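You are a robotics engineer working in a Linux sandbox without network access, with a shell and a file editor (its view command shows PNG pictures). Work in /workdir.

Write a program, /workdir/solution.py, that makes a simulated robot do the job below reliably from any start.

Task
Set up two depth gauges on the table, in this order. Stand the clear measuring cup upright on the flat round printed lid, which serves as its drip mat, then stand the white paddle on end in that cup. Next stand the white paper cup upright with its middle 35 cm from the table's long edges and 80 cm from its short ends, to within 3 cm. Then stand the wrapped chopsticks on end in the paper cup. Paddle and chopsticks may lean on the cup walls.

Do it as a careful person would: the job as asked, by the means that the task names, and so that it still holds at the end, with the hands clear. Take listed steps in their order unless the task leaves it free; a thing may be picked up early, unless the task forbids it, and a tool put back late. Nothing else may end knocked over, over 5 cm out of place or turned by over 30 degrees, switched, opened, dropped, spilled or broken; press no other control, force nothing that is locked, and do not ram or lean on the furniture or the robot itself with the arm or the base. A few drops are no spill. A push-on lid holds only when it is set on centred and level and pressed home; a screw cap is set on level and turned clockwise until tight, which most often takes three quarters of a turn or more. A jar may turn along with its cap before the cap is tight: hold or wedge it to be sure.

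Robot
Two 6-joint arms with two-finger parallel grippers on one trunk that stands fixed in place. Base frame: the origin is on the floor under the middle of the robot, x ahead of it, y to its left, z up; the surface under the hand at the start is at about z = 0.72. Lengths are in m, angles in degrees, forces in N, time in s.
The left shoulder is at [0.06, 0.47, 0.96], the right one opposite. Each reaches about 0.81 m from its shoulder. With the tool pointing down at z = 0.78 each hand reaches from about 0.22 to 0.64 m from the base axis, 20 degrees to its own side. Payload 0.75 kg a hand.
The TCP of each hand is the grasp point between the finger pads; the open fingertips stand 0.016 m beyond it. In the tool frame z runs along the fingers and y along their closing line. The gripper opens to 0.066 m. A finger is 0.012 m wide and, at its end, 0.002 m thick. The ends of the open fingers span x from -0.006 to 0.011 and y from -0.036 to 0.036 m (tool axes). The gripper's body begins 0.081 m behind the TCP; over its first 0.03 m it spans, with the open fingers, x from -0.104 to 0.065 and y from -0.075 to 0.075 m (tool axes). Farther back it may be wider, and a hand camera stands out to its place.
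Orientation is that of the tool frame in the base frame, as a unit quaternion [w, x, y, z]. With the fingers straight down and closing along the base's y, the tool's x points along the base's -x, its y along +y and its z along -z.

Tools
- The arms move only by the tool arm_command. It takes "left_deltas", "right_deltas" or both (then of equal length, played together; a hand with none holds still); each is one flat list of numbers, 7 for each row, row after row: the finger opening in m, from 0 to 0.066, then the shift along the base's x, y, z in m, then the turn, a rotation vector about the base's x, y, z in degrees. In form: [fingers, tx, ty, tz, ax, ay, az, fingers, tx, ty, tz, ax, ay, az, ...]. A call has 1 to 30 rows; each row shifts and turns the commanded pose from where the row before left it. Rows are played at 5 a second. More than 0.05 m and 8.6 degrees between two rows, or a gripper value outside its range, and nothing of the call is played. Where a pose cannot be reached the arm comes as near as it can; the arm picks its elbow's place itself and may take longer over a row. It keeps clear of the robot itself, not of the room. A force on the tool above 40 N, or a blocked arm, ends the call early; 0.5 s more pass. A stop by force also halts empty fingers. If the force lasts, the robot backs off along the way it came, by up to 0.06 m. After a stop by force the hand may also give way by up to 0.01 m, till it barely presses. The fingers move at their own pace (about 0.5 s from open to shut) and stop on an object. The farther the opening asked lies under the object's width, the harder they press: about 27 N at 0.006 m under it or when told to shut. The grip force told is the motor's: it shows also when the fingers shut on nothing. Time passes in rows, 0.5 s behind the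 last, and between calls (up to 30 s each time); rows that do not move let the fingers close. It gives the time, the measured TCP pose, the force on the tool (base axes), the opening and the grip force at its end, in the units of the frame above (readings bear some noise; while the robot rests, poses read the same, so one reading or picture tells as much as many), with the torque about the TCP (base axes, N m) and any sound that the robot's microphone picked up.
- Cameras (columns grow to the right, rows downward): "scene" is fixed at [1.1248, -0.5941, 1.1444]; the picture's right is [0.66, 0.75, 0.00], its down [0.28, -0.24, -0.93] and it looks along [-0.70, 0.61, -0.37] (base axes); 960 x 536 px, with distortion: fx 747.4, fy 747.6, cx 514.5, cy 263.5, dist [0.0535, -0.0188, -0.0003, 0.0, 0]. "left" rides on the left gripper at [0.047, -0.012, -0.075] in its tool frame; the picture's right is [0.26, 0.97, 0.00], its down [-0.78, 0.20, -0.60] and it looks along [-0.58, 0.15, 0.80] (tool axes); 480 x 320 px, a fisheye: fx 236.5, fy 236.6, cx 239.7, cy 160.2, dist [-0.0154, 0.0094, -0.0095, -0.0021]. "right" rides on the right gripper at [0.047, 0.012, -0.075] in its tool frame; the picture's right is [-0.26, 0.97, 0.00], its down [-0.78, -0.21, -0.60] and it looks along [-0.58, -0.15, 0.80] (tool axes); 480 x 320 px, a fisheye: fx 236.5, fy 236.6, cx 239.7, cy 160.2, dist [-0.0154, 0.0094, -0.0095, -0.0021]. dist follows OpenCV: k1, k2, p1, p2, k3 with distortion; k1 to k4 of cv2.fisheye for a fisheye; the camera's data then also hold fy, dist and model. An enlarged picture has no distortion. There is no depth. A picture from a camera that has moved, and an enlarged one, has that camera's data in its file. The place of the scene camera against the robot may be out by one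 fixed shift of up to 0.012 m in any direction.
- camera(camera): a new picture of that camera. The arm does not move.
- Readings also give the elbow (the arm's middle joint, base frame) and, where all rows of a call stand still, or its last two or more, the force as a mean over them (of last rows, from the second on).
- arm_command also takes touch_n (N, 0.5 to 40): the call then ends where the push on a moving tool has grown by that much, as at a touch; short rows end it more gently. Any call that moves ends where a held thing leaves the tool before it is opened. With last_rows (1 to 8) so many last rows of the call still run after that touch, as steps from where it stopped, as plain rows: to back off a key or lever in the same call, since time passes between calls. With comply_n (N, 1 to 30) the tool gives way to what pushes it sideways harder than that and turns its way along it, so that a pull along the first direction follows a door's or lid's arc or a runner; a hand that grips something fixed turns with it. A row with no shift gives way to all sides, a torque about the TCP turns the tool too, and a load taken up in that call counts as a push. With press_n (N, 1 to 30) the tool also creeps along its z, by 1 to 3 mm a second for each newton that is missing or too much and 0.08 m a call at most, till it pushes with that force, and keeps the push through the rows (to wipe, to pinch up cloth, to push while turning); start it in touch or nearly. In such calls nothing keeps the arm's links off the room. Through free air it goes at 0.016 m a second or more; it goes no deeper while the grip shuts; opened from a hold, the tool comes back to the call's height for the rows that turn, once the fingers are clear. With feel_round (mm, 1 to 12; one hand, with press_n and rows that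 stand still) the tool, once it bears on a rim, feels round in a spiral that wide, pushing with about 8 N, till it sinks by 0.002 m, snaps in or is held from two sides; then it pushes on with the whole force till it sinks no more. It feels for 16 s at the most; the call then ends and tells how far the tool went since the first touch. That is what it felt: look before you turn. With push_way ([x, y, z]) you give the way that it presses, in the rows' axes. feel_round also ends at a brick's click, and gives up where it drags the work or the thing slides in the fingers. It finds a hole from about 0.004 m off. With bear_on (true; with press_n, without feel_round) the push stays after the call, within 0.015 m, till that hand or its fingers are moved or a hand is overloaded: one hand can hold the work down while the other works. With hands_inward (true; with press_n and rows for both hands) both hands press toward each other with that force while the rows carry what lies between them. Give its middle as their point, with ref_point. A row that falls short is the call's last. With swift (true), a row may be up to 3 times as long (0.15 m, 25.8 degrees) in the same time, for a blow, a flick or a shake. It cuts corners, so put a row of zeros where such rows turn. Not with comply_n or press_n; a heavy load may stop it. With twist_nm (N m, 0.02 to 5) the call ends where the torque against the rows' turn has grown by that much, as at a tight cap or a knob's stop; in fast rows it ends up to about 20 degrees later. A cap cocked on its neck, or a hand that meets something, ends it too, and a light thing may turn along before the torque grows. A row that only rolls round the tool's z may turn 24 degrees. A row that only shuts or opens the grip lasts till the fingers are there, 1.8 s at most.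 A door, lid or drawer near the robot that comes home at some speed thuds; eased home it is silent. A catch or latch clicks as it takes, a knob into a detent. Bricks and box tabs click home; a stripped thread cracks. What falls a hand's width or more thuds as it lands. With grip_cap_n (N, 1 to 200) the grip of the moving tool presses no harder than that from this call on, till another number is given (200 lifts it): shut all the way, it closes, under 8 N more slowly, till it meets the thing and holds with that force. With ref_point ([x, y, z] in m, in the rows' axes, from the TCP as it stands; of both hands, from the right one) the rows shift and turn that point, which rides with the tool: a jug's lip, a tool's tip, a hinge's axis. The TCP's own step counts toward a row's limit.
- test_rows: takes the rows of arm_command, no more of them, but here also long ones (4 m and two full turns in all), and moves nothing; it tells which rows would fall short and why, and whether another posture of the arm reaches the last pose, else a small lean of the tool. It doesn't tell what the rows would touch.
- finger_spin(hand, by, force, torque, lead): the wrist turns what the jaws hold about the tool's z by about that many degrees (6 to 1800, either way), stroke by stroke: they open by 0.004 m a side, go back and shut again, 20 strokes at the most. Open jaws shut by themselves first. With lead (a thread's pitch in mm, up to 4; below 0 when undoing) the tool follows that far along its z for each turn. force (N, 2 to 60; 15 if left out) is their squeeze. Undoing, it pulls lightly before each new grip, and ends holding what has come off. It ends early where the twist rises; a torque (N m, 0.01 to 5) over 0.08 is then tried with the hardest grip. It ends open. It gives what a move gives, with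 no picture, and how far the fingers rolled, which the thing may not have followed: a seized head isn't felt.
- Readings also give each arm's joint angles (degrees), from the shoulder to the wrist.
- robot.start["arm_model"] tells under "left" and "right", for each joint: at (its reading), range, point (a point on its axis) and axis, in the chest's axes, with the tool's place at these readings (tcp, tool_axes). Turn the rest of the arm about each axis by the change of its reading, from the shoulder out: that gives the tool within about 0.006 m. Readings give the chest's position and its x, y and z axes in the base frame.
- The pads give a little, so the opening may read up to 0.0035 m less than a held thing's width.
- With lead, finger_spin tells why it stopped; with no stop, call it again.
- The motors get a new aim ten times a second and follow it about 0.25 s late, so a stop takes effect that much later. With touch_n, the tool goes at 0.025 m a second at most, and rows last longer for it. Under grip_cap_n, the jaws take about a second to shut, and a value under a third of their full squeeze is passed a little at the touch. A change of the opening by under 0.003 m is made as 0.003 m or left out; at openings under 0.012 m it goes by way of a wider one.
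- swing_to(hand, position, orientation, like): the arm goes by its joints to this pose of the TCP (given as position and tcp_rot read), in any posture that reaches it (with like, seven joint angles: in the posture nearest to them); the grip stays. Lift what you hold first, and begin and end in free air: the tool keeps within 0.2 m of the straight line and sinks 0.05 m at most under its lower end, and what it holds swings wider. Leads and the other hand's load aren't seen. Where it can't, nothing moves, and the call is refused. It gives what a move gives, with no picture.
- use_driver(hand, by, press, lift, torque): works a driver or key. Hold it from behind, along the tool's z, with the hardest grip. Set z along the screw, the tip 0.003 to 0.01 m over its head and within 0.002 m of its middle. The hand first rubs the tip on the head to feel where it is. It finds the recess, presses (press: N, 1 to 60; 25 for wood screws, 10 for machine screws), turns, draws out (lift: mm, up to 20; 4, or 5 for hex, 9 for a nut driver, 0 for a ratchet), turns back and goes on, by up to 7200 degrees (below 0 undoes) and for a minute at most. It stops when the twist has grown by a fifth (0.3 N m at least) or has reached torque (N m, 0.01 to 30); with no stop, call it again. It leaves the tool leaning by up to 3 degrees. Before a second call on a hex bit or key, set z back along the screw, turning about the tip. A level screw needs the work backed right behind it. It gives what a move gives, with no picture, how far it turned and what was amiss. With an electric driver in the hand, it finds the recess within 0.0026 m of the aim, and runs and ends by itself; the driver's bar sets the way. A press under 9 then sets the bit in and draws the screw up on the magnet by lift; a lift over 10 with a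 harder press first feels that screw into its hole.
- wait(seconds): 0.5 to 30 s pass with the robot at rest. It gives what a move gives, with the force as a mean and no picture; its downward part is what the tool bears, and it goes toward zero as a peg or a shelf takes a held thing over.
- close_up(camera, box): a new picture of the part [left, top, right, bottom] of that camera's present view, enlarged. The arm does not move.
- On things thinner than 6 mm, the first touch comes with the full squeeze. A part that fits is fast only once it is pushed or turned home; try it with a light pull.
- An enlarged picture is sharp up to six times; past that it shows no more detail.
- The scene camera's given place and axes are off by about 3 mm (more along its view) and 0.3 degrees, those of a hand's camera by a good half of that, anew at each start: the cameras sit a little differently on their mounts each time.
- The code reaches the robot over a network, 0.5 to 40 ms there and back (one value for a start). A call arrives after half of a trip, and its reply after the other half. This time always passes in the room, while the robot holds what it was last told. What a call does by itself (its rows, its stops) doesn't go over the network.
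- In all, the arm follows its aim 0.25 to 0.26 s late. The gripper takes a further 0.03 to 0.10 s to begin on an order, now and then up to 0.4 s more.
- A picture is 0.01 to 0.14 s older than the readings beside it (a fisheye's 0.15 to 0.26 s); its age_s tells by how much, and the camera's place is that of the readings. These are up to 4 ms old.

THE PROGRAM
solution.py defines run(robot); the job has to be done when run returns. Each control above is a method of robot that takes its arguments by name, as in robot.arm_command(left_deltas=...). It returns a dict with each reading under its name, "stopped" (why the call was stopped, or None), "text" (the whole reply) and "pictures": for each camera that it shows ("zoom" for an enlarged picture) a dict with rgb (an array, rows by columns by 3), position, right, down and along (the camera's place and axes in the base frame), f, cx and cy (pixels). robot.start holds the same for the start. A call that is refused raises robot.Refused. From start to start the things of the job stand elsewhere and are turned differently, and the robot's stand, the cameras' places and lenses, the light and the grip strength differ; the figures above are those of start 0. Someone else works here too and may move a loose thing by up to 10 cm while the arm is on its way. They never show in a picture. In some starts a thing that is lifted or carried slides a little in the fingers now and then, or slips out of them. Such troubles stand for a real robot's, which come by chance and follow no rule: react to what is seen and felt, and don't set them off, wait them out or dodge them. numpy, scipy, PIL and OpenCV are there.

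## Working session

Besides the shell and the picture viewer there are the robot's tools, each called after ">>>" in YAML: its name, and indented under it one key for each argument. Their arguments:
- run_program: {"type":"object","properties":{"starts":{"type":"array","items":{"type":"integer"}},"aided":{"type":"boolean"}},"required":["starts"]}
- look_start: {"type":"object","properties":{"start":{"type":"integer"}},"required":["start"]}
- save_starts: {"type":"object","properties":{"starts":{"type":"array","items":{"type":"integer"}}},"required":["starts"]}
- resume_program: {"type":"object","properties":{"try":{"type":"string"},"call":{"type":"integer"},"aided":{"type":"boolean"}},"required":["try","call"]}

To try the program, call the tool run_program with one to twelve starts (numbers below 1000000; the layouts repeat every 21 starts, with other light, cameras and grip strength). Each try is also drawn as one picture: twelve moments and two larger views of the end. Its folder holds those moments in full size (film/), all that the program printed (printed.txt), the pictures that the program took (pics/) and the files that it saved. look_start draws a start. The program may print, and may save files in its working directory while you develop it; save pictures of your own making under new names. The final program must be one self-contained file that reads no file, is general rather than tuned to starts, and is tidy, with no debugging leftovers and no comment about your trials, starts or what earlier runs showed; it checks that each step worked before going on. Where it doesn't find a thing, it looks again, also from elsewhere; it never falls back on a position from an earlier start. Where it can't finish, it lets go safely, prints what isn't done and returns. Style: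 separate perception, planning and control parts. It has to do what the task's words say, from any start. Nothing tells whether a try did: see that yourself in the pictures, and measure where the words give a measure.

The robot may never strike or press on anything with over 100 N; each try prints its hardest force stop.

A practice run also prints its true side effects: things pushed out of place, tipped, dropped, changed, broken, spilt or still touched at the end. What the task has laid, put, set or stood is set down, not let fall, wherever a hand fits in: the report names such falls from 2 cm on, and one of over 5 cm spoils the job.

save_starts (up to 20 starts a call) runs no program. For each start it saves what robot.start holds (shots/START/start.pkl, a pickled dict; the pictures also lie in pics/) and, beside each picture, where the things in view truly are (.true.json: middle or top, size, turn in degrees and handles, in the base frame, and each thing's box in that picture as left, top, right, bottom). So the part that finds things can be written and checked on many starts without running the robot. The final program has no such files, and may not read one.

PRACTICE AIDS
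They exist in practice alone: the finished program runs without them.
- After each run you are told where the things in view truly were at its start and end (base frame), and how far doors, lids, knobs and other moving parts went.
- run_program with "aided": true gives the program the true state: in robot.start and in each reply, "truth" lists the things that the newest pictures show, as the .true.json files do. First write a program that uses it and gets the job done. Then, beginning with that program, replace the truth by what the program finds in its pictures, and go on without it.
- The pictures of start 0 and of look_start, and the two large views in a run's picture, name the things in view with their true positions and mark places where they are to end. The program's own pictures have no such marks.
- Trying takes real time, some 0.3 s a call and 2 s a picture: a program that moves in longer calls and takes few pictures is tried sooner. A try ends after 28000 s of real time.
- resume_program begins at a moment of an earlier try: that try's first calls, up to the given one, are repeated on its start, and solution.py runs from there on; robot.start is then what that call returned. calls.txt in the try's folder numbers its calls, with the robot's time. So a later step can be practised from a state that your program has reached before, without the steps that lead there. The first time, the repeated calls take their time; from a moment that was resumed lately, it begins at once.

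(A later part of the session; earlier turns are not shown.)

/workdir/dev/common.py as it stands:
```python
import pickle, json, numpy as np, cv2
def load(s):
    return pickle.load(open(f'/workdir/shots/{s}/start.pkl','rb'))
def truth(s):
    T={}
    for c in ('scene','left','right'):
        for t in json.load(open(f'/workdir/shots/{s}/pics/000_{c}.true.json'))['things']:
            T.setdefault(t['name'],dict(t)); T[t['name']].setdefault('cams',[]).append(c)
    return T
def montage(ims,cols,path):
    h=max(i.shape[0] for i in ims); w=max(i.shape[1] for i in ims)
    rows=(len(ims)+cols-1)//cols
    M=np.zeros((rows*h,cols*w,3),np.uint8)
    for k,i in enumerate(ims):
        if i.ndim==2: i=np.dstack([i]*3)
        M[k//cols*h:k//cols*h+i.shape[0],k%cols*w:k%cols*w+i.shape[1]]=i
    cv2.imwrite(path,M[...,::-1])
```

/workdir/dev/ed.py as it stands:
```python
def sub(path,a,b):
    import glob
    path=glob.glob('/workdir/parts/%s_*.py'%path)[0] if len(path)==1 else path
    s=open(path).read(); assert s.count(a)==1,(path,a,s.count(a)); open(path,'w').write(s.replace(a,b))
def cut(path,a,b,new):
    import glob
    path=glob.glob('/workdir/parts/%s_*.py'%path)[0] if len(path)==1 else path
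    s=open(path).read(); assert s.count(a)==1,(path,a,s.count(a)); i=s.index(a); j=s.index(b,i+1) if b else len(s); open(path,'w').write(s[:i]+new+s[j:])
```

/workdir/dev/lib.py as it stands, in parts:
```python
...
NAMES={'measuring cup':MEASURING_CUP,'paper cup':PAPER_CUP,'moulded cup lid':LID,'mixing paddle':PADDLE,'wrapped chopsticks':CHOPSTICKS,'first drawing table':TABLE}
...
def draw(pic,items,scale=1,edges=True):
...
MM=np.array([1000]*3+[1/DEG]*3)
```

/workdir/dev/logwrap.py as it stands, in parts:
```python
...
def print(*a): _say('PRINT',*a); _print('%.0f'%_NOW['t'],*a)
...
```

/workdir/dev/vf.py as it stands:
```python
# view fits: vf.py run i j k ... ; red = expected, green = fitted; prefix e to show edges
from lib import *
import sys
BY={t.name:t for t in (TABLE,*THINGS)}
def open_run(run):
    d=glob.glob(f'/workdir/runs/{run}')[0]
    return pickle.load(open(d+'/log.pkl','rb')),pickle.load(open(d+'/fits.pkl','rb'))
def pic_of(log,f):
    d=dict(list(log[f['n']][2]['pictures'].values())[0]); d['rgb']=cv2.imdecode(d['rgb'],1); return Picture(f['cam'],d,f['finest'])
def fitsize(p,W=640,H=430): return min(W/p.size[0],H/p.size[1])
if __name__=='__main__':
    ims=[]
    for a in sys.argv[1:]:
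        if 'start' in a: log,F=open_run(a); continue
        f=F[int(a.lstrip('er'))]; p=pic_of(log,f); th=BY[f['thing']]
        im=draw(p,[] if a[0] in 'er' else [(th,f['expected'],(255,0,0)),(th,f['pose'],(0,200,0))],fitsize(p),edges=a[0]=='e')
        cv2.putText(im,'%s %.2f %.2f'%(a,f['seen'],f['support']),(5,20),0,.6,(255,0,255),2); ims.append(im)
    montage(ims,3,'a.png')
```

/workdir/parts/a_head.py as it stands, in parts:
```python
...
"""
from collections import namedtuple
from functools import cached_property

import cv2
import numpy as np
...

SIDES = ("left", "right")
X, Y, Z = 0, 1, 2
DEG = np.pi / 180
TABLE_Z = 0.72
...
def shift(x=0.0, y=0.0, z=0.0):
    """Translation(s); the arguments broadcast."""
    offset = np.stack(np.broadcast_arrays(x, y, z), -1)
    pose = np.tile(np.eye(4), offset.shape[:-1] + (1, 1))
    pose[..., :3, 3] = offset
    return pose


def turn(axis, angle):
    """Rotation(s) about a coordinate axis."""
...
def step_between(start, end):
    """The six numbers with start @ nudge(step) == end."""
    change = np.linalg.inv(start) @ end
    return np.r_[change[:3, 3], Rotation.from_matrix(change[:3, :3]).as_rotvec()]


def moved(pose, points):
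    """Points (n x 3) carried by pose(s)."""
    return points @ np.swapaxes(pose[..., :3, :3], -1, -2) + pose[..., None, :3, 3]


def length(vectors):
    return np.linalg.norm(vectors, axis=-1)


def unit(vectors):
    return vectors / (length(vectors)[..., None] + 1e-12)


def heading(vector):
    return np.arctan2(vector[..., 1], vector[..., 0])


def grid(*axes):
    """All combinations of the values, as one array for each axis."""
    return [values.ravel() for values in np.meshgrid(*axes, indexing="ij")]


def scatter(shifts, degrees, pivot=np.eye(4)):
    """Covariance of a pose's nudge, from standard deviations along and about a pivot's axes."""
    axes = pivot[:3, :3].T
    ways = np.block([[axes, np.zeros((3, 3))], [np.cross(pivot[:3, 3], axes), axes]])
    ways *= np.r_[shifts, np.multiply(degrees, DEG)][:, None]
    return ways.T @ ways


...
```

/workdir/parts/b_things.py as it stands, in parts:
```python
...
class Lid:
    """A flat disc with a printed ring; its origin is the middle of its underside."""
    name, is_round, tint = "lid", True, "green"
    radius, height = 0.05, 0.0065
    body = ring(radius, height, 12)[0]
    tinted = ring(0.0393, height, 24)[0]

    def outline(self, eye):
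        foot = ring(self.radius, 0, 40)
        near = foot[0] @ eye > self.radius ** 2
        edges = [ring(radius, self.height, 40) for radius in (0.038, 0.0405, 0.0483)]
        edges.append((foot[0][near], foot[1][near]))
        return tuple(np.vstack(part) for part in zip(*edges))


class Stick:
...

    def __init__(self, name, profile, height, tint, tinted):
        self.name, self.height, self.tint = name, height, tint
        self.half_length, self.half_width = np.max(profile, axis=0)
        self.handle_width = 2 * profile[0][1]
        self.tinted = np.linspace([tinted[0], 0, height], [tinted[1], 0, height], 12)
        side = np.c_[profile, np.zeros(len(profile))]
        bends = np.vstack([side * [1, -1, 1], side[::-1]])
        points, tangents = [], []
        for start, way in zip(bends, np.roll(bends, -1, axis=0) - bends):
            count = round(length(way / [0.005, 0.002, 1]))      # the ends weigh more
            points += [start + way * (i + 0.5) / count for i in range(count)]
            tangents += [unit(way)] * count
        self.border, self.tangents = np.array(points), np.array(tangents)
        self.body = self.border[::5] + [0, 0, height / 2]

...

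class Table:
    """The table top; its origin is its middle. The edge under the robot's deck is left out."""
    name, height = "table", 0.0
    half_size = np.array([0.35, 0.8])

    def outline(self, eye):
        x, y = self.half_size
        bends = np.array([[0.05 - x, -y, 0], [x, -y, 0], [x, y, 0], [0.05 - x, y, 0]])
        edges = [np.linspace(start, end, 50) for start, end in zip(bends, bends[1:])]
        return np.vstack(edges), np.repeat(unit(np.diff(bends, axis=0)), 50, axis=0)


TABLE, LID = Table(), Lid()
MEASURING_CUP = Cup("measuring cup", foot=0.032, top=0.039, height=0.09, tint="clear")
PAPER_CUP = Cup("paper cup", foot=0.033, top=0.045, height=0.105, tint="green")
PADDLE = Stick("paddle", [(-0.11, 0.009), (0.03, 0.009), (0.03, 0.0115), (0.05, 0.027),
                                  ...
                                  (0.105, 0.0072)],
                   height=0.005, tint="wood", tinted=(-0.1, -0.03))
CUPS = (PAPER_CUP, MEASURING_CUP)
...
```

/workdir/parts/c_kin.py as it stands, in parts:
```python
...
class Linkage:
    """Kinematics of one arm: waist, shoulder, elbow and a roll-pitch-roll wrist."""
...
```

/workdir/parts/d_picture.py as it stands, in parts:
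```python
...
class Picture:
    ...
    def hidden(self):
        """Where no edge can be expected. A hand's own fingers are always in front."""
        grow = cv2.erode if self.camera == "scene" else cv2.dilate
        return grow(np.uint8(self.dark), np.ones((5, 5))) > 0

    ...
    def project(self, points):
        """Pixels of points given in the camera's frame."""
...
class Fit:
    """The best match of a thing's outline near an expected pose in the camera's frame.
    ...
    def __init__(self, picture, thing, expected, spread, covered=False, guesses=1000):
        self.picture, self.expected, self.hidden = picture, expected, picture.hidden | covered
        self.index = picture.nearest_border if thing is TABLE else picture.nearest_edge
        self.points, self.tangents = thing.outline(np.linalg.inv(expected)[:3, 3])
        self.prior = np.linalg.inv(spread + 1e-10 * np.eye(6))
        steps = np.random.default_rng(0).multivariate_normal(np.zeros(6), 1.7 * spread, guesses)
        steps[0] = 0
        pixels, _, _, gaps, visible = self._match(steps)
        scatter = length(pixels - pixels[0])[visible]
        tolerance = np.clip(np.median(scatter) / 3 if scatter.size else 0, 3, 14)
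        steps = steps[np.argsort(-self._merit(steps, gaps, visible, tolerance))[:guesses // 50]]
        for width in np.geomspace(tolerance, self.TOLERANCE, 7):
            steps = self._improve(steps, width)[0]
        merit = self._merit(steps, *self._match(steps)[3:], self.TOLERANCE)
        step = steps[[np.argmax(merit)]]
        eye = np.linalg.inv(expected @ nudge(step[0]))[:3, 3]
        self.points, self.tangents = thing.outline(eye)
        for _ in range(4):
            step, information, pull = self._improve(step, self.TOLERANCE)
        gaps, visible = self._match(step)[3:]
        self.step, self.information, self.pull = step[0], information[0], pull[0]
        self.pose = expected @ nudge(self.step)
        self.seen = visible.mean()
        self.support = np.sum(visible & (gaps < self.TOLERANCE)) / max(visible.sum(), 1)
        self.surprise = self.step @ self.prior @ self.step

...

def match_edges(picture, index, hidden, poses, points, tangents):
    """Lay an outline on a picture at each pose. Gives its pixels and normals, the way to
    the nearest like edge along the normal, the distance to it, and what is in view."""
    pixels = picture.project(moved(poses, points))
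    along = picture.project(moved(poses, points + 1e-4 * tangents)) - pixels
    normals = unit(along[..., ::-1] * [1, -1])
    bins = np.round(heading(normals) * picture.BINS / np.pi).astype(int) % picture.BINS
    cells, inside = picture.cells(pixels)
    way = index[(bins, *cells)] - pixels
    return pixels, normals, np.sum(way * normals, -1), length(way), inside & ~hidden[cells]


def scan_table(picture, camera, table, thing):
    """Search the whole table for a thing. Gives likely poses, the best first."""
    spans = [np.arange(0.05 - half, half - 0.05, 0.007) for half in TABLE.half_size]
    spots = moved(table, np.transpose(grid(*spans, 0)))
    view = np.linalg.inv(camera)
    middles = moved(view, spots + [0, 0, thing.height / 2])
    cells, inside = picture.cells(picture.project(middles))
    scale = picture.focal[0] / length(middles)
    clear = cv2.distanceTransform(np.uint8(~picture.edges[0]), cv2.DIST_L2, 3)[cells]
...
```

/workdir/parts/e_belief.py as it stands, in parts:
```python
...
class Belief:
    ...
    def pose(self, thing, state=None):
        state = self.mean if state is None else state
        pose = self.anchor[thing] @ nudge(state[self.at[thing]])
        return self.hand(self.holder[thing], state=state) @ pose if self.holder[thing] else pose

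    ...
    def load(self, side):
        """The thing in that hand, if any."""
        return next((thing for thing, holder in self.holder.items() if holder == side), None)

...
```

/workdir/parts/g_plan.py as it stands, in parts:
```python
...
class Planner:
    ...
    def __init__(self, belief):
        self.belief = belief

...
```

View /workdir/dev/a.png

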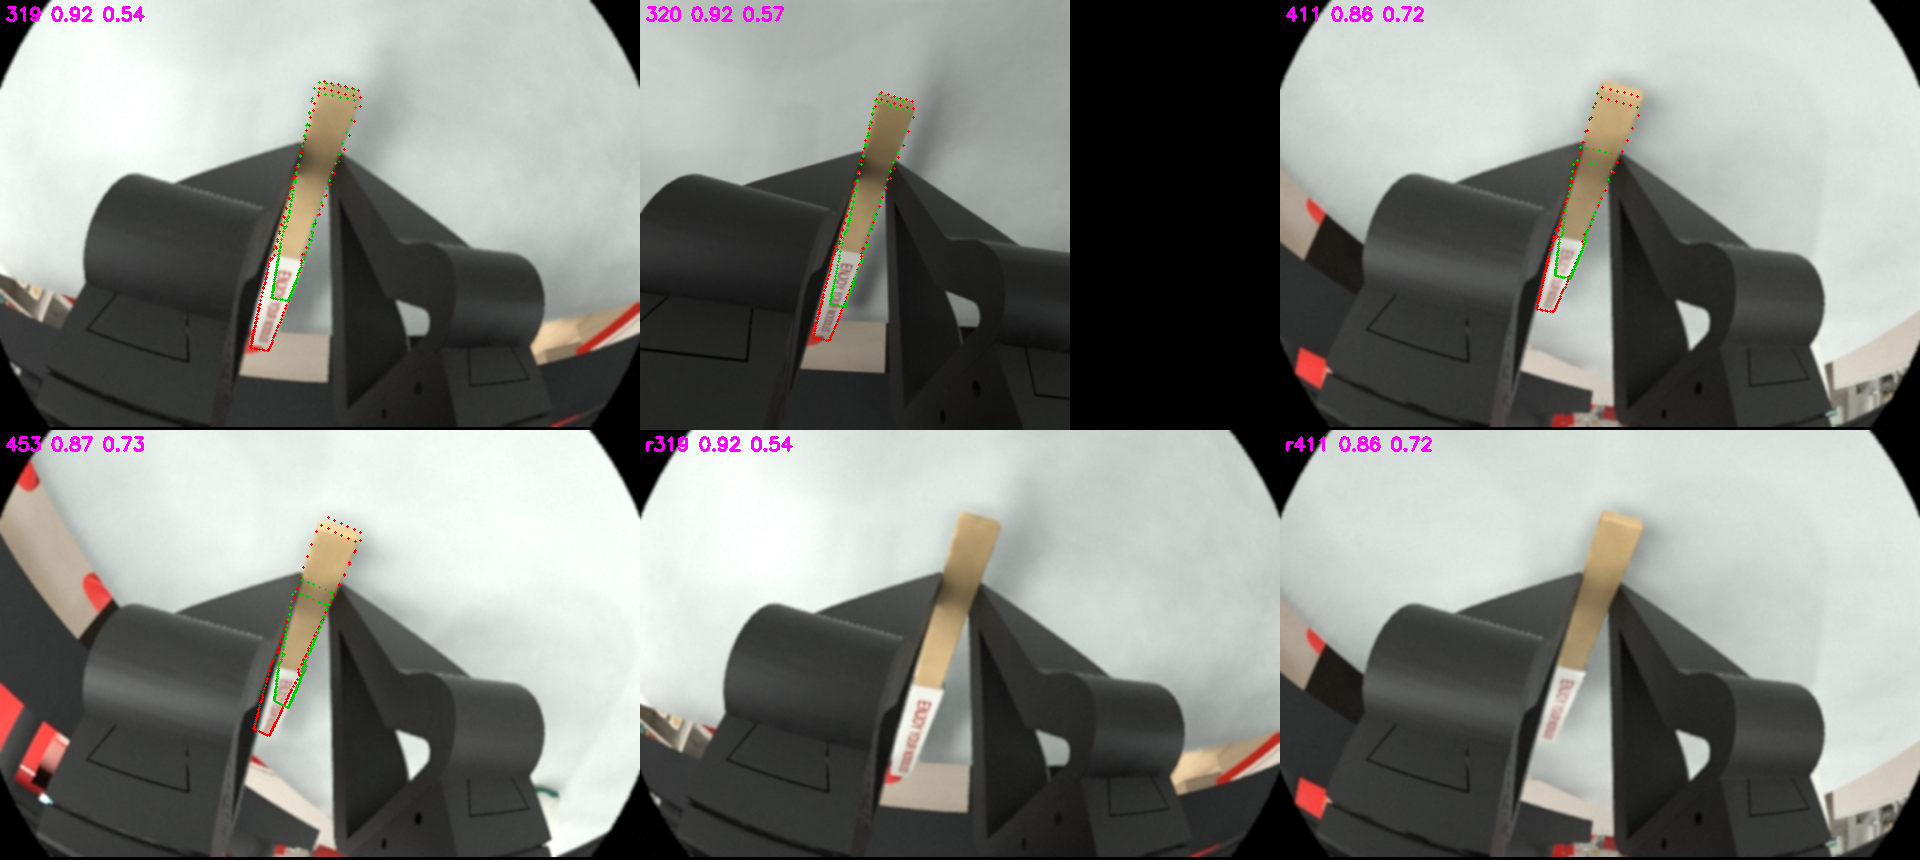

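```bash
cd /workdir; for r in 007_start0 007_start6; do echo == $r; grep -E "OK" runs/$r/trace.txt | grep -E "measur|lid " | sed -n 1,44p | awk '{ $3=""; print }' | sed -E 's/seen //; s/sup //; s/tint [0-9.]+ //; s/OK at \[[^]]*\]//' | cut -c1-120; tail -9 runs/$r/trace.txt | cut -c1-160; done
```

```text
== 007_start0
25.3 #15  sz measur 1.00 0.95 sur 1 [4 1 3 -0 -0 -0]  err [9.1 -3.0 0.6] tilt 0.0/0
25.3 #16  sz lid 1.00 1.00 sur 2 [-7 -0 -4 0 -1 -0]  err [5.1 -2.5 0.0] tilt 0.0/0
40.5 #21  rw measur 0.84 0.83 sur 2 [-13 0 3 -0 1 -0]  err [1.6 2.6 1.1] tilt 0.0/0
40.5 #22  sw lid 1.00 0.94 sur 0 [-2 -0 0 0 0 -0]  err [-2.0 2.7 0.4] tilt 0.0/0
40.5 #22  sw measur 1.00 0.96 sur 0 [-0 -0 0 -0 0 -0]  err [1.7 2.6 1.1] tilt 0.0/0
45.4 #25  rw measur 0.90 0.90 sur 0 [0 -1 -0 -0 -0 -0]  err [1.9 1.0 1.4] tilt 0.0/0
45.4 #26  sw lid 1.00 0.96 sur 0 [-1 0 0 0 0 -0]  err [-2.2 1.3 0.7] tilt 0.0/0
45.4 #26  sw measur 1.00 0.93 sur 0 [-0 -0 0 0 -0 0]  err [1.8 0.9 1.4] tilt 0.0/0
56.8 #33  rw measur 0.71 0.99 sur 2 [-5 2 -2 2 -2 9]  err [4.3 3.5 -2.8] tilt 1.9/2
56.8 #34  sw lid 1.00 0.94 sur 0 [-0 0 0 0 0 -0]  err [-1.8 1.0 0.8] tilt 0.0/0
56.8 #34  sw measur 0.94 0.87 sur 2 [-6 -2 2 0 3 5] LOOSE  err [0.2 2.8 -0.8] tilt 2.0/2
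62.2 #36  rw measur 0.72 0.96 sur 1 [-1 -1 -2 0 2 -2]  err [1.4 3.0 -1.6] tilt 1.6/3
62.2 #37  rz lid 0.31 0.78 sur 0 [4 2 0 -0 0 -0]  err [1.5 2.2 1.2] tilt 0.0/0
62.2 #38  sw measur 0.77 0.82 sur 1 [-1 -3 0 -1 1 2]  err [0.5 3.2 -1.3] tilt 2.0/3
62.2 #38  sw lid 0.83 0.90 sur 0 [-0 0 0 0 0 0]  err [2.0 2.1 1.5] tilt 0.0/0
67.3 #41  rw measur 0.65 0.92 sur 1 [-0 0 -0 1 0 2]  err [0.8 3.5 -2.3] tilt 0.5/1
67.3 #42  rz lid 0.36 0.93 sur 1 [1 2 -1 0 -0 -0]  err [2.8 3.1 1.4] tilt 0.0/0
67.3 #43  sw measur 0.77 0.88 sur 2 [2 -3 0 -2 1 -2]  err [1.6 2.6 -1.6] tilt 0.6/1
67.3 #43  sw lid 0.76 0.92 sur 0 [-1 0 -0 0 0 0]  err [3.4 2.5 1.7] tilt 0.0/0
78.3 #49  rw measur 0.88 0.87 sur 3 [2 -0 -2 0 1 0]  err [3.7 4.6 0.3] tilt 1.3/0
78.3 #50  sw lid 0.73 0.92 sur 0 [0 0 -0 0 0 0]  err [2.9 2.6 1.8] tilt 0.0/0
78.3 #50  sw measur 1.00 0.94 sur 2 [1 -4 1 -0 -0 -0]  err [3.6 3.1 0.3] tilt 0.9/0
78.3 #51  sw measur 1.00 0.93 sur 1 [1 -2 1 -0 -0 -0]  err [3.9 2.6 0.5] tilt 0.8/0
78.3 #51  sw lid 0.71 0.91 sur 0 [0 -0 -0 0 0 0]  err [2.6 3.3 2.0] tilt 0.0/0
78.3 #52  sw measur 1.00 0.94 sur 0 [1 -1 0 -0 -0 -0]  err [4.0 2.4 0.6] tilt 0.8/0
78.3 #52  sw lid 0.71 0.94 sur 0 [0 -0 -0 -0 0 0]  err [2.5 3.3 2.0] tilt 0.0/0
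91.9 #56  sw measur 1.00 0.92 sur 1 [1 -1 0 -0 -0 -0]  err [4.6 3.3 0.9] tilt 0.7/0
91.9 #56  sw lid 0.71 0.92 sur 0 [0 1 -0 0 -0 0]  err [2.8 4.5 2.0] tilt 0.0/0
95.8 #59  sw measur 1.00 0.95 sur 0 [1 -1 0 -0 -0 -0]  err [4.8 3.2 1.0] tilt 0.7/0
95.8 #59  sw lid 0.71 0.93 sur 0 [0 -0 -0 -0 0 0]  err [2.8 4.6 2.0] tilt 0.0/0
115.9 #73  sw measur 1.00 0.95 sur 0 [1 -1 0 -0 -0 -0]  err [5.0 3.1 1.1] tilt 0.7/0
115.9 #73  sw lid 0.71 0.92 sur 0 [0 -0 -0 -0 0 0]  err [2.7 4.6 2.1] tilt 0.0/0
120.4 #77  sw measur 1.00 0.93 sur 0 [0 -1 0 -0 -0 -0]  err [5.1 2.9 1.3] tilt 0.6/0
120.4 #77  sw lid 0.70 0.92 sur 0 [-0 -0 -0 -0 0 0]  err [2.6 4.5 2.1] tilt 0.0/0
125.8 #81  sw measur 1.00 0.96 sur 0 [0 -1 0 -0 -0 -0]  err [5.2 2.9 1.4] tilt 0.6/0
125.8 #81  sw lid 0.70 0.93 sur 0 [-0 -0 -0 -0 0 0]  err [2.5 4.6 2.1] tilt 0.0/0
143.5 #94  sw measur 1.00 0.96 sur 0 [0 -1 0 -0 -0 -0]  err [5.4 2.8 1.5] tilt 0.6/0
143.5 #94  sw lid 0.70 0.92 sur 0 [0 1 -0 0 -0 0]  err [2.6 4.6 2.1] tilt 0.0/0
150.3 #97  sw measur 1.00 0.71 sur 0 [-0 -0 0 0 -0 0]  err [5.3 2.3 1.6] tilt 0.6/0
150.3 #97  sw lid 0.71 0.94 sur 0 [1 0 -0 0 -0 0]  err [2.5 4.2 2.1] tilt 0.0/0
156.2 #101  sw measur 1.00 0.80 sur 0 [1 -1 0 -0 0 -0]  err [5.4 2.0 1.6] tilt 0.6/0
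156.2 #101  sw lid 0.71 0.93 sur 0 [1 0 -0 -0 -0 0]  err [2.5 3.9 2.1] tilt 0.0/0
167.8 #107  lw measur 0.76 0.88 sur 2 [-7 5 -1 -0 -0 -0]  err [4.8 2.7 1.2] tilt 0.6/0
167.8 #107  lw lid 0.50 0.87 sur 0 [-2 1 -0 0 0 0]  err [2.1 4.7 1.7] tilt 0.0/0
 593.3 #384 END table at [0.503 -0.047 0.720] err [2.7 3.4 0.0] tilt 0.0/None
 593.3 #384 END paper cup at [0.503 -0.048 0.773] err [1.1 1.5 0.4] tilt 0.4/0
 593.3 #384 END measuring cup at [0.513 -0.198 0.774] err [8.8 -2.5 3.7] tilt 0.5/0
 593.3 #384 END lid at [0.502 -0.188 0.724] err [3.5 1.1 2.4] tilt 0.0/0
 593.3 #384 END paddle at [0.531 -0.218 0.823] yaw 137 elev -56.6 err [-0.1 3.5 -1.0] tilt 56.7/58
 593.3 #384 END chopsticks at [0.303 0.124 0.722] yaw -120 elev -0.5 err [0.3 3.0 -0.1] tilt 1.1/0
 593.3 #384 left offset [-0.4 0.7 -0.8 1.7 0.9 -2.5] base [-0.5 -0.6 2.5] mount [1.4 -0.8 -4.5 -0.1 -0.1 -0.1]
 593.3 #384 right offset [-0.5 -0.6 -0.6 3.8 4.1 1.0] base [18.5 -5.9 -3.3] mount [0.5 1.2 0.1 -0.1 -0.0 -0.0]
 593.3 #384 scene [-0.1 7.2 7.2 0.2 0.2 -0.4] cpu 171
== 007_start6
23.9 #15  sz measur 1.00 0.87 sur 0 [2 -0 2 0 -0 0]  err [8.6 -4.3 0.4] tilt 0.0/0
23.9 #16  sz lid 1.00 1.00 sur 3 [-5 -1 -6 -0 -1 0]  err [5.1 0.5 -0.1] tilt 0.0/0
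39.0 #21  rw lid 0.41 0.95 sur 1 [-2 -4 -2 0 -0 -0]  err [1.1 2.4 -0.2] tilt 0.0/0
39.0 #21  rw measur 0.91 0.73 sur 3 [-1 -4 5 -0 0 -0]  err [4.1 -3.0 1.2] tilt 0.0/0
39.0 #22  sw lid 1.00 1.00 sur 0 [-1 0 -0 -0 0 0]  err [0.7 0.2 -0.1] tilt 0.0/0
39.0 #22  sw measur 0.97 0.89 sur 0 [0 0 0 -0 0 0]  err [4.1 -2.8 1.7] tilt 0.0/0
44.1 #25  rw lid 0.32 0.91 sur 0 [0 1 -1 -0 -0 -0]  err [0.6 0.7 -0.1] tilt 0.0/0
44.1 #25  rw measur 0.91 0.96 sur 0 [-1 -1 0 0 -0 0]  err [4.1 -3.0 1.9] tilt 0.0/0
44.1 #26  sw lid 1.00 1.00 sur 0 [-1 0 -0 0 0 0]  err [0.6 0.7 -0.0] tilt 0.0/0
44.1 #26  sw measur 0.94 0.85 sur 0 [0 0 0 0 -0 0]  err [4.1 -2.9 2.1] tilt 0.0/0
53.2 #31  rw lid 0.62 0.91 sur 0 [-1 3 -1 -0 -0 -0]  err [1.0 1.6 -0.1] tilt 0.0/0
53.2 #31  rw measur 0.78 0.88 sur 0 [-3 -2 -1 1 0 3]  err [3.5 -3.6 -0.1] tilt 1.1/1
53.2 #32  sw lid 1.00 1.00 sur 0 [-0 0 -0 0 -0 0]  err [1.1 1.6 -0.1] tilt 0.0/0
53.2 #32  sw measur 0.77 0.85 sur 1 [1 1 2 -0 0 -1]  err [4.2 -3.1 1.2] tilt 1.0/1
59.1 #34  rw measur 0.78 0.88 sur 1 [-1 1 -1 1 1 1]  err [4.7 -1.1 0.8] tilt 0.2/1
59.1 #34  rw lid 0.37 0.98 sur 1 [4 4 0 -0 0 0]  err [3.5 2.2 0.1] tilt 0.0/0
59.1 #35  sw measur 0.87 0.73 sur 0 [1 1 -2 -0 0 -1]  err [3.1 0.4 0.1] tilt 0.2/1
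59.1 #35  sw lid 0.78 0.98 sur 0 [-0 0 -0 0 -0 0]  err [3.5 1.6 0.3] tilt 0.0/0
64.5 #38  rw measur 0.79 0.86 sur 0 [1 0 1 1 -1 2]  err [2.7 0.7 0.4] tilt 1.5/1
64.5 #38  rw lid 0.37 1.00 sur 0 [1 1 0 -0 0 0]  err [3.8 1.5 0.3] tilt 0.0/0
64.5 #39  sw measur 0.89 0.73 sur 0 [-0 0 -0 -1 1 -4]  err [2.9 0.9 0.2] tilt 0.9/1
64.5 #39  sw lid 0.75 0.97 sur 0 [-0 0 -0 0 -0 0]  err [3.9 1.4 0.4] tilt 0.0/0
73.7 #44  rw lid 0.31 0.89 sur 0 [1 1 0 -0 0 0]  err [4.1 1.2 0.4] tilt 0.0/0
73.7 #44  rw measur 0.89 0.86 sur 2 [-0 -2 3 0 0 0]  err [2.6 0.6 1.5] tilt 0.4/0
73.7 #45  sw lid 0.73 0.95 sur 0 [-0 0 -0 0 -0 0]  err [4.7 1.4 0.1] tilt 0.0/0
73.7 #45  sw measur 1.00 0.86 sur 0 [5 0 0 -0 0 -0]  err [3.5 0.1 0.8] tilt 0.4/0
73.7 #46  sw measur 1.00 0.85 sur 0 [1 0 0 0 -0 -0]  err [3.6 -0.1 0.7] tilt 0.5/0
73.7 #46  sw lid 0.73 0.98 sur 0 [-0 -0 -0 0 -0 0]  err [4.3 1.1 0.5] tilt 0.0/0
73.7 #47  sw measur 1.00 0.81 sur 0 [1 -0 0 -0 0 -0]  err [3.7 -0.1 0.7] tilt 0.5/0
73.7 #47  sw lid 0.73 0.97 sur 0 [-0 -0 -0 0 -0 0]  err [4.3 1.1 0.6] tilt 0.0/0
87.6 #51  sw measur 1.00 0.84 sur 0 [1 -0 0 0 0 -0]  err [1.8 -0.2 1.2] tilt 0.5/0
87.6 #51  sw lid 0.74 0.95 sur 0 [-0 -0 -0 0 -0 0]  err [2.5 1.0 1.1] tilt 0.0/0
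93.3 #55  sw measur 1.00 0.84 sur 0 [-1 0 -0 0 0 0]  err [1.9 -0.1 1.2] tilt 0.5/0
93.3 #55  sw lid 0.73 0.97 sur 0 [-0 -0 -0 0 -0 0]  err [2.6 0.9 1.1] tilt 0.0/0
113.2 #69  sw measur 1.00 0.83 sur 0 [-0 0 -0 0 0 0]  err [1.9 -0.1 1.2] tilt 0.5/0
113.2 #69  sw lid 0.73 0.96 sur 0 [-0 -0 -0 0 -0 0]  err [2.6 0.9 1.1] tilt 0.0/0
117.4 #73  sw measur 1.00 0.86 sur 0 [0 0 -0 0 0 0]  err [1.7 -0.1 1.3] tilt 0.6/0
117.4 #73  sw lid 0.73 0.97 sur 0 [-0 -0 0 0 -0 0]  err [2.4 0.9 1.3] tilt 0.0/0
122.8 #77  sw measur 1.00 0.82 sur 0 [-0 0 0 0 0 -0]  err [1.7 -0.1 1.3] tilt 0.6/0
122.8 #77  sw lid 0.73 0.96 sur 0 [-0 -0 -0 0 -0 0]  err [2.4 0.9 1.3] tilt 0.0/0
140.1 #90  sw measur 1.00 0.85 sur 0 [1 -0 0 -0 -0 -0]  err [1.9 -0.3 1.4] tilt 0.6/0
140.1 #90  sw lid 0.73 0.97 sur 0 [-0 -0 -0 0 -0 0]  err [2.6 0.8 1.4] tilt 0.0/0
146.3 #93  sw measur 1.00 0.86 sur 1 [-2 1 -0 -0 0 0]  err [2.3 -0.4 1.3] tilt 0.6/0
146.3 #93  sw lid 0.73 0.96 sur 0 [-0 0 -0 0 -0 0]  err [3.0 0.5 1.3] tilt 0.0/0
 462.2 #289 END table at [0.502 -0.047 0.720] err [1.9 2.6 0.0] tilt 0.0/None
 462.2 #289 END paper cup at [0.504 -0.052 0.774] err [5.4 -4.7 1.2] tilt 0.1/0
 462.2 #289 END measuring cup at [0.543 -0.184 0.773] err [6.3 -7.7 3.1] tilt 0.3/0
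 462.2 #289 END lid at [0.541 -0.177 0.723] err [4.5 -2.1 1.1] tilt 0.0/0
 462.2 #289 END paddle at [0.564 -0.198 0.811] yaw 150 elev -63.3 err [-1.0 2.3 -12.8] tilt 63.3/57
 462.2 #289 END chopsticks at [0.322 0.217 0.721] yaw -62 elev 0.0 err [2.9 5.7 -1.5] tilt 0.0/0
 462.2 #289 left offset [-1.3 0.2 0.6 4.5 -2.7 2.5] base [-2.5 0.4 5.9] mount [-1.6 -1.0 -1.8 0.1 -0.0 0.0]
 462.2 #289 right offset [0.8 -0.2 -0.9 -2.1 -1.0 0.1] base [-0.3 -2.2 -5.0] mount [-0.5 0.6 -0.2 0.0 -0.0 -0.0]
 462.2 #289 scene [-2.1 10.1 -2.4 0.3 -0.0 0.1] cpu 151
```

```bash
cd /workdir/dev && cat > t_lay.py <<'EOF'
from lib import *
np.set_printoptions(precision=2)
for s in range(21):
    T=truth(s if s!=1 else 22); g=np.array(T['first drawing table']['top'][:2])
    print('%2d'%s,'goal',g,' '.join('%s%s'%(n.split()[-1][:4] if 'cup' not in n or 'lid' in n else n[:4],np.array(T[n]['centre'][:2])) for n in ('soup spoon','moulded cup lid','measuring cup','paper cup','mixing paddle','wrapped chopsticks') if n in T), [n for n in T if n not in NAMES and n not in('soup spoon','beaker','line cup')])
L=Linkage(load(0),'left'); print(L.limits/DEG,L.crank/DEG,L.upper,L.fore,L.tool)
EOF
python3 t_lay.py
```

```text
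 0 goal [ 0.50 -0.05] spoo[ 0.49 -0.55] lid[ 0.50 -0.19] meas[ 0.59 -0.37] pape[ 0.27 -0.28] padd[ 0.60  0.31] chop[ 0.29  0.10] []
 1 goal [ 0.50 -0.10] lid[ 0.62 -0.14] meas[ 0.76 -0.48] pape[ 0.51 -0.27] padd[ 0.60  0.27] chop[ 0.34  0.26] []
 2 goal [ 0.45 -0.10] lid[ 0.47 -0.28] meas[ 0.68 -0.45] pape[ 0.33 -0.28] padd[ 0.68  0.22] chop[ 0.31  0.29] []
 3 goal [ 0.50 -0.05] lid[ 0.66 -0.19] meas[ 0.59 -0.47] pape[ 0.27 -0.36] padd[ 0.55  0.15] chop[ 0.41  0.12] []
 4 goal [ 0.50 -0.05] spoo[ 0.51 -0.55] lid[ 0.53 -0.19] meas[ 0.52 -0.46] pape[ 0.34 -0.31] padd[ 0.49  0.09] chop[ 0.28  0.22] []
 5 goal [ 0.55 -0.05] spoo[ 0.51 -0.55] lid[ 0.43 -0.15] meas[ 0.47 -0.31] pape[ 0.29 -0.37] padd[ 0.58  0.15] chop[ 0.34  0.15] []
 6 goal [ 0.50 -0.05] spoo[ 0.46 -0.55] lid[ 0.54 -0.17] meas[ 0.44 -0.35] pape[ 0.26 -0.24] padd[ 0.58  0.27] chop[ 0.32  0.21] []
 7 goal [ 0.60 -0.05] spoo[ 0.54 -0.55] lid[ 0.47 -0.21] meas[ 0.65 -0.20] pape[ 0.33 -0.31] padd[ 0.70  0.25] chop[ 0.45  0.30] []
 8 goal [ 0.55  0.00] lid[ 0.69 -0.17] meas[ 0.64 -0.37] pape[ 0.41 -0.28] padd[ 0.62  0.09] chop[ 0.39  0.26] []
 9 goal [ 0.55 -0.10] spoo[ 0.60 -0.60] lid[ 0.69 -0.23] meas[ 0.69 -0.47] pape[ 0.30 -0.29] padd[ 0.56  0.14] chop[ 0.28  0.27] []
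10 goal [ 0.50 -0.15] spoo[ 0.57 -0.65] lid[ 0.58 -0.31] meas[ 0.67 -0.51] pape[ 0.41 -0.26] padd[ 0.53  0.20] chop[ 0.30  0.01] []
11 goal [ 0.50 -0.05] spoo[ 0.53 -0.55] lid[ 0.63 -0.19] meas[ 0.64 -0.43] pape[ 0.28 -0.26] padd[ 0.70  0.26] chop[ 0.31  0.21] []
12 goal [ 0.55  0.00] spoo[ 0.49 -0.50] lid[ 0.38 -0.13] meas[ 0.57 -0.29] pape[ 0.24 -0.27] padd[ 0.55  0.20] chop[ 0.38  0.17] []
13 goal [ 0.45  0.00] spoo[ 0.56 -0.55] lid[ 0.62 -0.10] meas[ 0.74 -0.31] pape[ 0.33 -0.36] padd[ 0.69  0.20] chop[ 0.38  0.10] []
14 goal [ 0.55 -0.10] spoo[ 0.49 -0.60] lid[ 0.53 -0.25] meas[ 0.45 -0.43] pape[ 0.30 -0.44] padd[ 0.51  0.15] chop[ 0.35  0.14] []
15 goal [ 0.55  0.00] spoo[ 0.50 -0.50] lid[ 0.53 -0.16] meas[ 0.64 -0.32] pape[ 0.25 -0.11] padd[ 0.50  0.35] chop[ 0.26  0.33] []
16 goal [ 0.50  0.15] spoo[ 0.60 -0.52] lid[ 0.51 -0.14] meas[ 0.57 -0.34] pape[ 0.46 -0.28] padd[ 0.64  0.25] chop[ 0.43  0.35] []
17 goal [ 0.50 -0.05] lid[ 0.67 -0.18] meas[ 0.52 -0.31] pape[ 0.38 -0.31] padd[ 0.55  0.13] chop[ 0.38  0.23] []
18 goal [ 0.50  0.00] lid[ 0.68 -0.30] meas[ 0.68 -0.50] pape[ 0.33 -0.37] padd[ 0.68  0.21] chop[ 0.42  0.12] []
19 goal [ 0.50  0.00] spoo[ 0.60 -0.69] lid[ 0.50 -0.41] meas[ 0.76 -0.40] pape[ 0.33 -0.36] padd[ 0.57  0.13] chop[ 0.27  0.15] []
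20 goal [ 0.45  0.00] spoo[ 0.56 -0.57] lid[ 0.67 -0.24] meas[ 0.75 -0.36] pape[ 0.40 -0.30] padd[ 0.62  0.31] chop[ 0.40  0.35] []
[[-175.00 -104.00    2.00 -175.00 -105.00 -175.00]
 [ 175.00   70.00  178.00  175.00  126.00  175.00]] 11.237374165815659 0.3058604910739535 0.2999942832788652 0.19982667489602085
```

```bash
cd /workdir/dev && cp -r ../parts ../parts_v007 && cat > e1.py <<'EOF'
from ed import *
sub('a','''from collections import namedtuple
from functools''','''from collections import namedtuple
from contextlib import suppress
from enum import IntEnum
from functools''')
sub('a','''SIDES = ("left", "right")
''','''SIDES = ("left", "right")
CAMERAS = ("scene", *SIDES)
''')
sub('a','''def grid(*axes):''','''def levelled(pose, z):
    """The pose laid flat at a height."""
    return shift(*pose[:2, 3], z) @ turn(Z, heading(pose[:3, X]))


def grid(*axes):''')
sub('b','radius, height = 0.05, 0.0065','radius, height = 0.05, 0.006')
sub('b','(0.038, 0.0405, 0.0483)','(0.038, 0.0405, 0.048)')
sub('b','foot=0.032, top=0.039,','foot=0.0322, top=0.0393,')
sub('b','foot=0.033, top=0.045,','foot=0.0335, top=0.0453,')
cut('b','''    def __init__(self, name, profile''','''class Table:''','''    def __init__(self, name, profile, height, tint, tinted, seams=()):
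        self.name, self.height, self.tint = name, height, tint
        self.half_length, self.half_width = np.max(profile, axis=0)
        self.handle_width = 2 * profile[0][1]
        self.tinted = np.linspace([tinted[0], 0, height], [tinted[1], 0, height], 12)
        self.seams = np.transpose(grid(seams, np.linspace(-0.4, 0.4, 6) * self.handle_width, 0))
        side = np.c_[profile, np.zeros(len(profile))]
        bends = np.vstack([side * [1, -1, 1], side[::-1]])
        points, tangents = [], []
        for start, way in zip(bends, np.roll(bends, -1, axis=0) - bends):
            count = round(length(way / [0.005, 0.002, 1]))      # the ends weigh more
            points += [start + way * (i + 0.5) / count for i in range(count)]
            tangents += [unit(way)] * count
        self.border, self.tangents = np.array(points), np.array(tangents)
        self.body = self.border[::5] + [0, 0, height / 2]

    def outline(self, eye):
        facing = np.sum(np.cross(self.tangents, [0, 0, 1]) * (eye - self.border), axis=1) > 0
        upper, lower = facing | (eye[Z] > self.height), facing | (eye[Z] < 0)
        up = np.array([0, 0, self.height])
        points = [self.border[upper] + up, self.border[lower], self.seams + up * (eye[Z] > 0)]
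        across = np.tile([0, 1, 0], (len(self.seams), 1))
        return np.vstack(points), np.vstack([self.tangents[upper], self.tangents[lower], across])


''')
sub('b','tinted=(-0.1, -0.03))','tinted=(-0.1, -0.03), seams=[-0.025])')
cut('d','''def match_edges(''','''def scan_table''','''def match_edges(picture, index, hidden, poses, points, tangents):
    """Lay an outline on a picture at each pose. Gives its pixels and normals, the way to
    the nearest like edge along the normal, the distance to it, and how much of the
    outline each point shows: nothing if it is out of view, else 1 on average."""
    pixels = picture.project(moved(poses, points))
    along = picture.project(moved(poses, points + 1e-4 * tangents)) - pixels
    stretch = length(along) + 1e-12
    normals = along[..., ::-1] * [1, -1] / stretch[..., None]
    bins = np.round(heading(normals) * picture.BINS / np.pi).astype(int) % picture.BINS
    cells, inside = picture.cells(pixels)
    way = index[(bins, *cells)] - pixels
    visible = (inside & ~hidden[cells]) * stretch / stretch.mean(-1, keepdims=True)
    return pixels, normals, np.sum(way * normals, -1), length(way), visible


''')
sub('d','''        scatter = length(pixels - pixels[0])[visible]
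        tolerance = np.clip(np.median(scatter) / 3 if scatter.size else 0, 3, 14)''','''        strays = length(pixels - pixels[0])[visible > 0]
        tolerance = np.clip(np.median(strays) / 3 if strays.size else 0, 3, 14)''')
sub('d','np.sum(visible & (gaps < self.TOLERANCE))','np.sum(visible * (gaps < self.TOLERANCE))')
EOF
python3 e1.py && cat > t_refit.py <<'EOF'
# refit logged fits with present code: t_refit.py run [filter]
from vf import *
import time
log,F=open_run(sys.argv[1]); sel=eval('lambda f,i:'+(sys.argv[2] if len(sys.argv)>2 else 'True')); pics={}
n=0;t0=time.time()
for i,f in enumerate(F):
    if not sel(f,i): continue
    if f['n'] not in pics: pics={f['n']:pic_of(log,f)}
    p=pics[f['n']]; th=BY[f['thing']]; cov=np.unpackbits(f['covered'])[:p.size.prod()].reshape(p.size[::-1])>0
    g=Fit(p,th,f['expected'],f['spread'],cov,guesses=2500 if th is TABLE else 1000); n+=1
    d=step_between(f['pose'],g.pose)*MM
    if len(sys.argv)>3 or np.abs(d).max()>4 or abs(g.support-f['support'])>.08:
        print(i,f['cam'][0]+('w' if p.lens else 'z'),f['thing'][:5],'held' if f['held'] else '','ok' if f['ok'] else '--','seen %.2f>%.2f sup %.2f>%.2f sur %.0f'%(f['seen'],g.seen,f['support'],g.support,g.surprise),np.round(g.step*MM).astype(int))
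print(n,'fits',(time.time()-t0)/n)
EOF
python3 t_refit.py 007_start0 "f['held'] and f['thing']=='chopsticks'" all; python3 t_refit.py 007_start6 "f['held'] and f['thing']=='chopsticks'" all;  python3 t_refit.py 007_start6 "f['thing']=='table' and i<200" all
```

```text
319 lw chops held -- seen 0.92>0.60 sup 0.54>0.75 sur 1 [ 1 -2 -3  0  0 -1]
320 lz chops held -- seen 0.92>0.73 sup 0.57>0.73 sur 1 [ 2  1 -3  2  0  0]
325 sw chops held ok seen 0.44>0.37 sup 0.85>0.86 sur 4 [ 0  0 -4 10  0 -1]
331 lw chops held ok seen 0.59>0.63 sup 0.78>0.78 sur 1 [ 2  2 11 -2 -8  1]
336 sw chops held ok seen 0.96>1.00 sup 0.93>0.88 sur 1 [-1  1  3 -4 -2  1]
342 lw chops held ok seen 0.46>0.63 sup 0.88>0.84 sur 1 [ 3 -1  0 -1  2  0]
347 sw chops held ok seen 0.57>0.53 sup 0.76>0.76 sur 4 [-3  0 -1 -8 -2  0]
353 lw chops held ok seen 0.46>0.59 sup 0.88>0.90 sur 1 [-1 -1  1  2  1  0]
358 sw chops held ok seen 0.53>0.47 sup 0.79>0.78 sur 7 [ 2  0  3 12 -1  0]
411 lw chops held ok seen 0.86>0.62 sup 0.72>0.89 sur 0 [-3  0  0  2  0  0]
416 sw chops held ok seen 0.52>0.47 sup 0.77>0.73 sur 19 [-23   1  14  -1 -14   0]
422 lw chops held ok seen 0.44>0.59 sup 0.83>0.81 sur 6 [ 2 -7 -2  1  1 -5]
427 sw chops held ok seen 1.00>1.00 sup 0.96>0.96 sur 6 [ 0  0  8 11 -4  0]
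433 lw chops held ok seen 0.57>0.68 sup 0.79>0.80 sur 2 [-1 -2 -4 -6  2 -1]
438 sw chops held ok seen 0.91>0.88 sup 0.98>0.92 sur 6 [ 1  2  4 12 -2  1]
442 lw chops held ok seen 0.66>0.70 sup 0.83>0.80 sur 3 [-3 -3 -7 -7  5 -1]
447 sw chops held ok seen 0.76>0.74 sup 0.71>0.71 sur 1 [-1  0 -2 -2 -1  0]
453 lw chops held ok seen 0.87>0.69 sup 0.73>0.85 sur 2 [ 0  1  1 -6  0  0]
458 sw chops held ok seen 0.50>0.47 sup 0.80>0.75 sur 24 [-22   1  13 -10 -14   0]
19 fits 0.1956055666271009
0 lw table  ok seen 0.35>0.60 sup 0.92>0.95 sur 2 [ 18 -74  10  -1   0   5]
1 rw table  ok seen 0.35>0.52 sup 0.98>0.99 sur 3 [ 5 35 22  3  1 -3]
2 lw table  ok seen 0.51>0.49 sup 1.00>1.00 sur 2 [ 2  2  7 -1  1  0]
3 rw table  ok seen 0.47>0.41 sup 0.97>0.97 sur 1 [-12   5   5   1   0   1]
4 lw table  ok seen 0.39>0.58 sup 0.95>0.97 sur 1 [-3 -2  1  0  0  0]
5 rw table  ok seen 0.37>0.51 sup 0.93>0.95 sur 0 [ 0  2  1  0  0  0]
11 rw table  ok seen 0.12>0.18 sup 1.00>1.00 sur 0 [ 0  0  0  0  0  0]
19 rw table  ok seen 0.11>0.17 sup 1.00>1.00 sur 0 [ 1  0  1  0  0  0]
27 rw table  ok seen 0.19>0.24 sup 0.90>0.86 sur 0 [ 0  0  0  0  0  0]
35 rw table  ok seen 0.17>0.18 sup 0.92>0.85 sur 0 [ 0  0  1  0  0  0]
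43 rw table  ok seen 0.17>0.17 sup 0.92>0.85 sur 0 [ 0  0  0  0  0  0]
51 rw table  ok seen 0.13>0.19 sup 0.74>0.82 sur 0 [-1  0  0  0  0  0]
69 lw table  ok seen 0.11>0.14 sup 0.88>0.90 sur 0 [ 1  0  1  0  0  0]
76 lw table  -- seen 0.03>0.04 sup 1.00>1.00 sur 0 [ 0  0  0  0  0  0]
88 lw table  ok seen 0.15>0.18 sup 0.91>0.88 sur 0 [ 0  0  1  0  0  0]
95 lw table  -- seen 0.03>0.05 sup 1.00>1.00 sur 0 [ 0  0  0  0  0  0]
102 lw table  -- seen 0.03>0.04 sup 0.75>0.61 sur 0 [ 0  0  0  0  0  0]
109 lw table  -- seen 0.05>0.08 sup 0.62>0.78 sur 21 [ 1  3 -6  2  1  0]
119 lw table  -- seen 0.04>0.04 sup 0.83>0.85 sur 0 [ 0  0  0  0  0  0]
129 lw table  -- seen 0.08>0.08 sup 0.92>0.92 sur 0 [ 0  0  0  0  0  0]
144 rw table  -- seen 0.04>0.03 sup 0.50>0.49 sur 0 [ 0 -1 -1  0  0  0]
152 rw table  -- seen 0.01>0.01 sup 1.00>1.00 sur 0 [ 0  0  0  0  0  0]
160 rw table  ok seen 0.09>0.08 sup 1.00>1.00 sur 0 [ 0  0  0  0  0  0]
168 rw table  ok seen 0.37>0.42 sup 0.82>0.80 sur 0 [ 2  1  0  0  0  0]
179 rw table  ok seen 0.33>0.39 sup 0.84>0.79 sur 1 [ 1  1  0  0  0  0]
189 rw table  ok seen 0.37>0.45 sup 0.88>0.86 sur 0 [ 1  1  0  0  0  0]
26 fits 0.24069080902979925Traceback (most recent call last):
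  File "/workdir/dev/t_refit.py", line 14, in <module>
    print(n,'fits',(time.time()-t0)/n)
                   ~~~~~~~~~~~~~~~~^~
ZeroDivisionError: float division by zero
```

```bash
cd /workdir/dev && python3 vf.py 007_start0 416 458 331 427 438 442 && python3 - <<'EOF'
from vf import *
log,F=open_run('007_start0'); ims=[]
for i in (416,458,427,438,336,347):
    f=F[i]; p=pic_of(log,f); th=BY[f['thing']]
    im=draw(p,[(th,f['expected'],(255,0,0)),(th,f['pose'],(0,200,0))],3,edges=False)
    c=(p.project(moved(f['expected'],th.body)).mean(0)*3).astype(int)
    ims.append(im[max(c[1]-280,0):c[1]+280,max(c[0]-280,0):c[0]+280])
montage(ims,3,'a.png')
EOF
```

```text
(no output)
```

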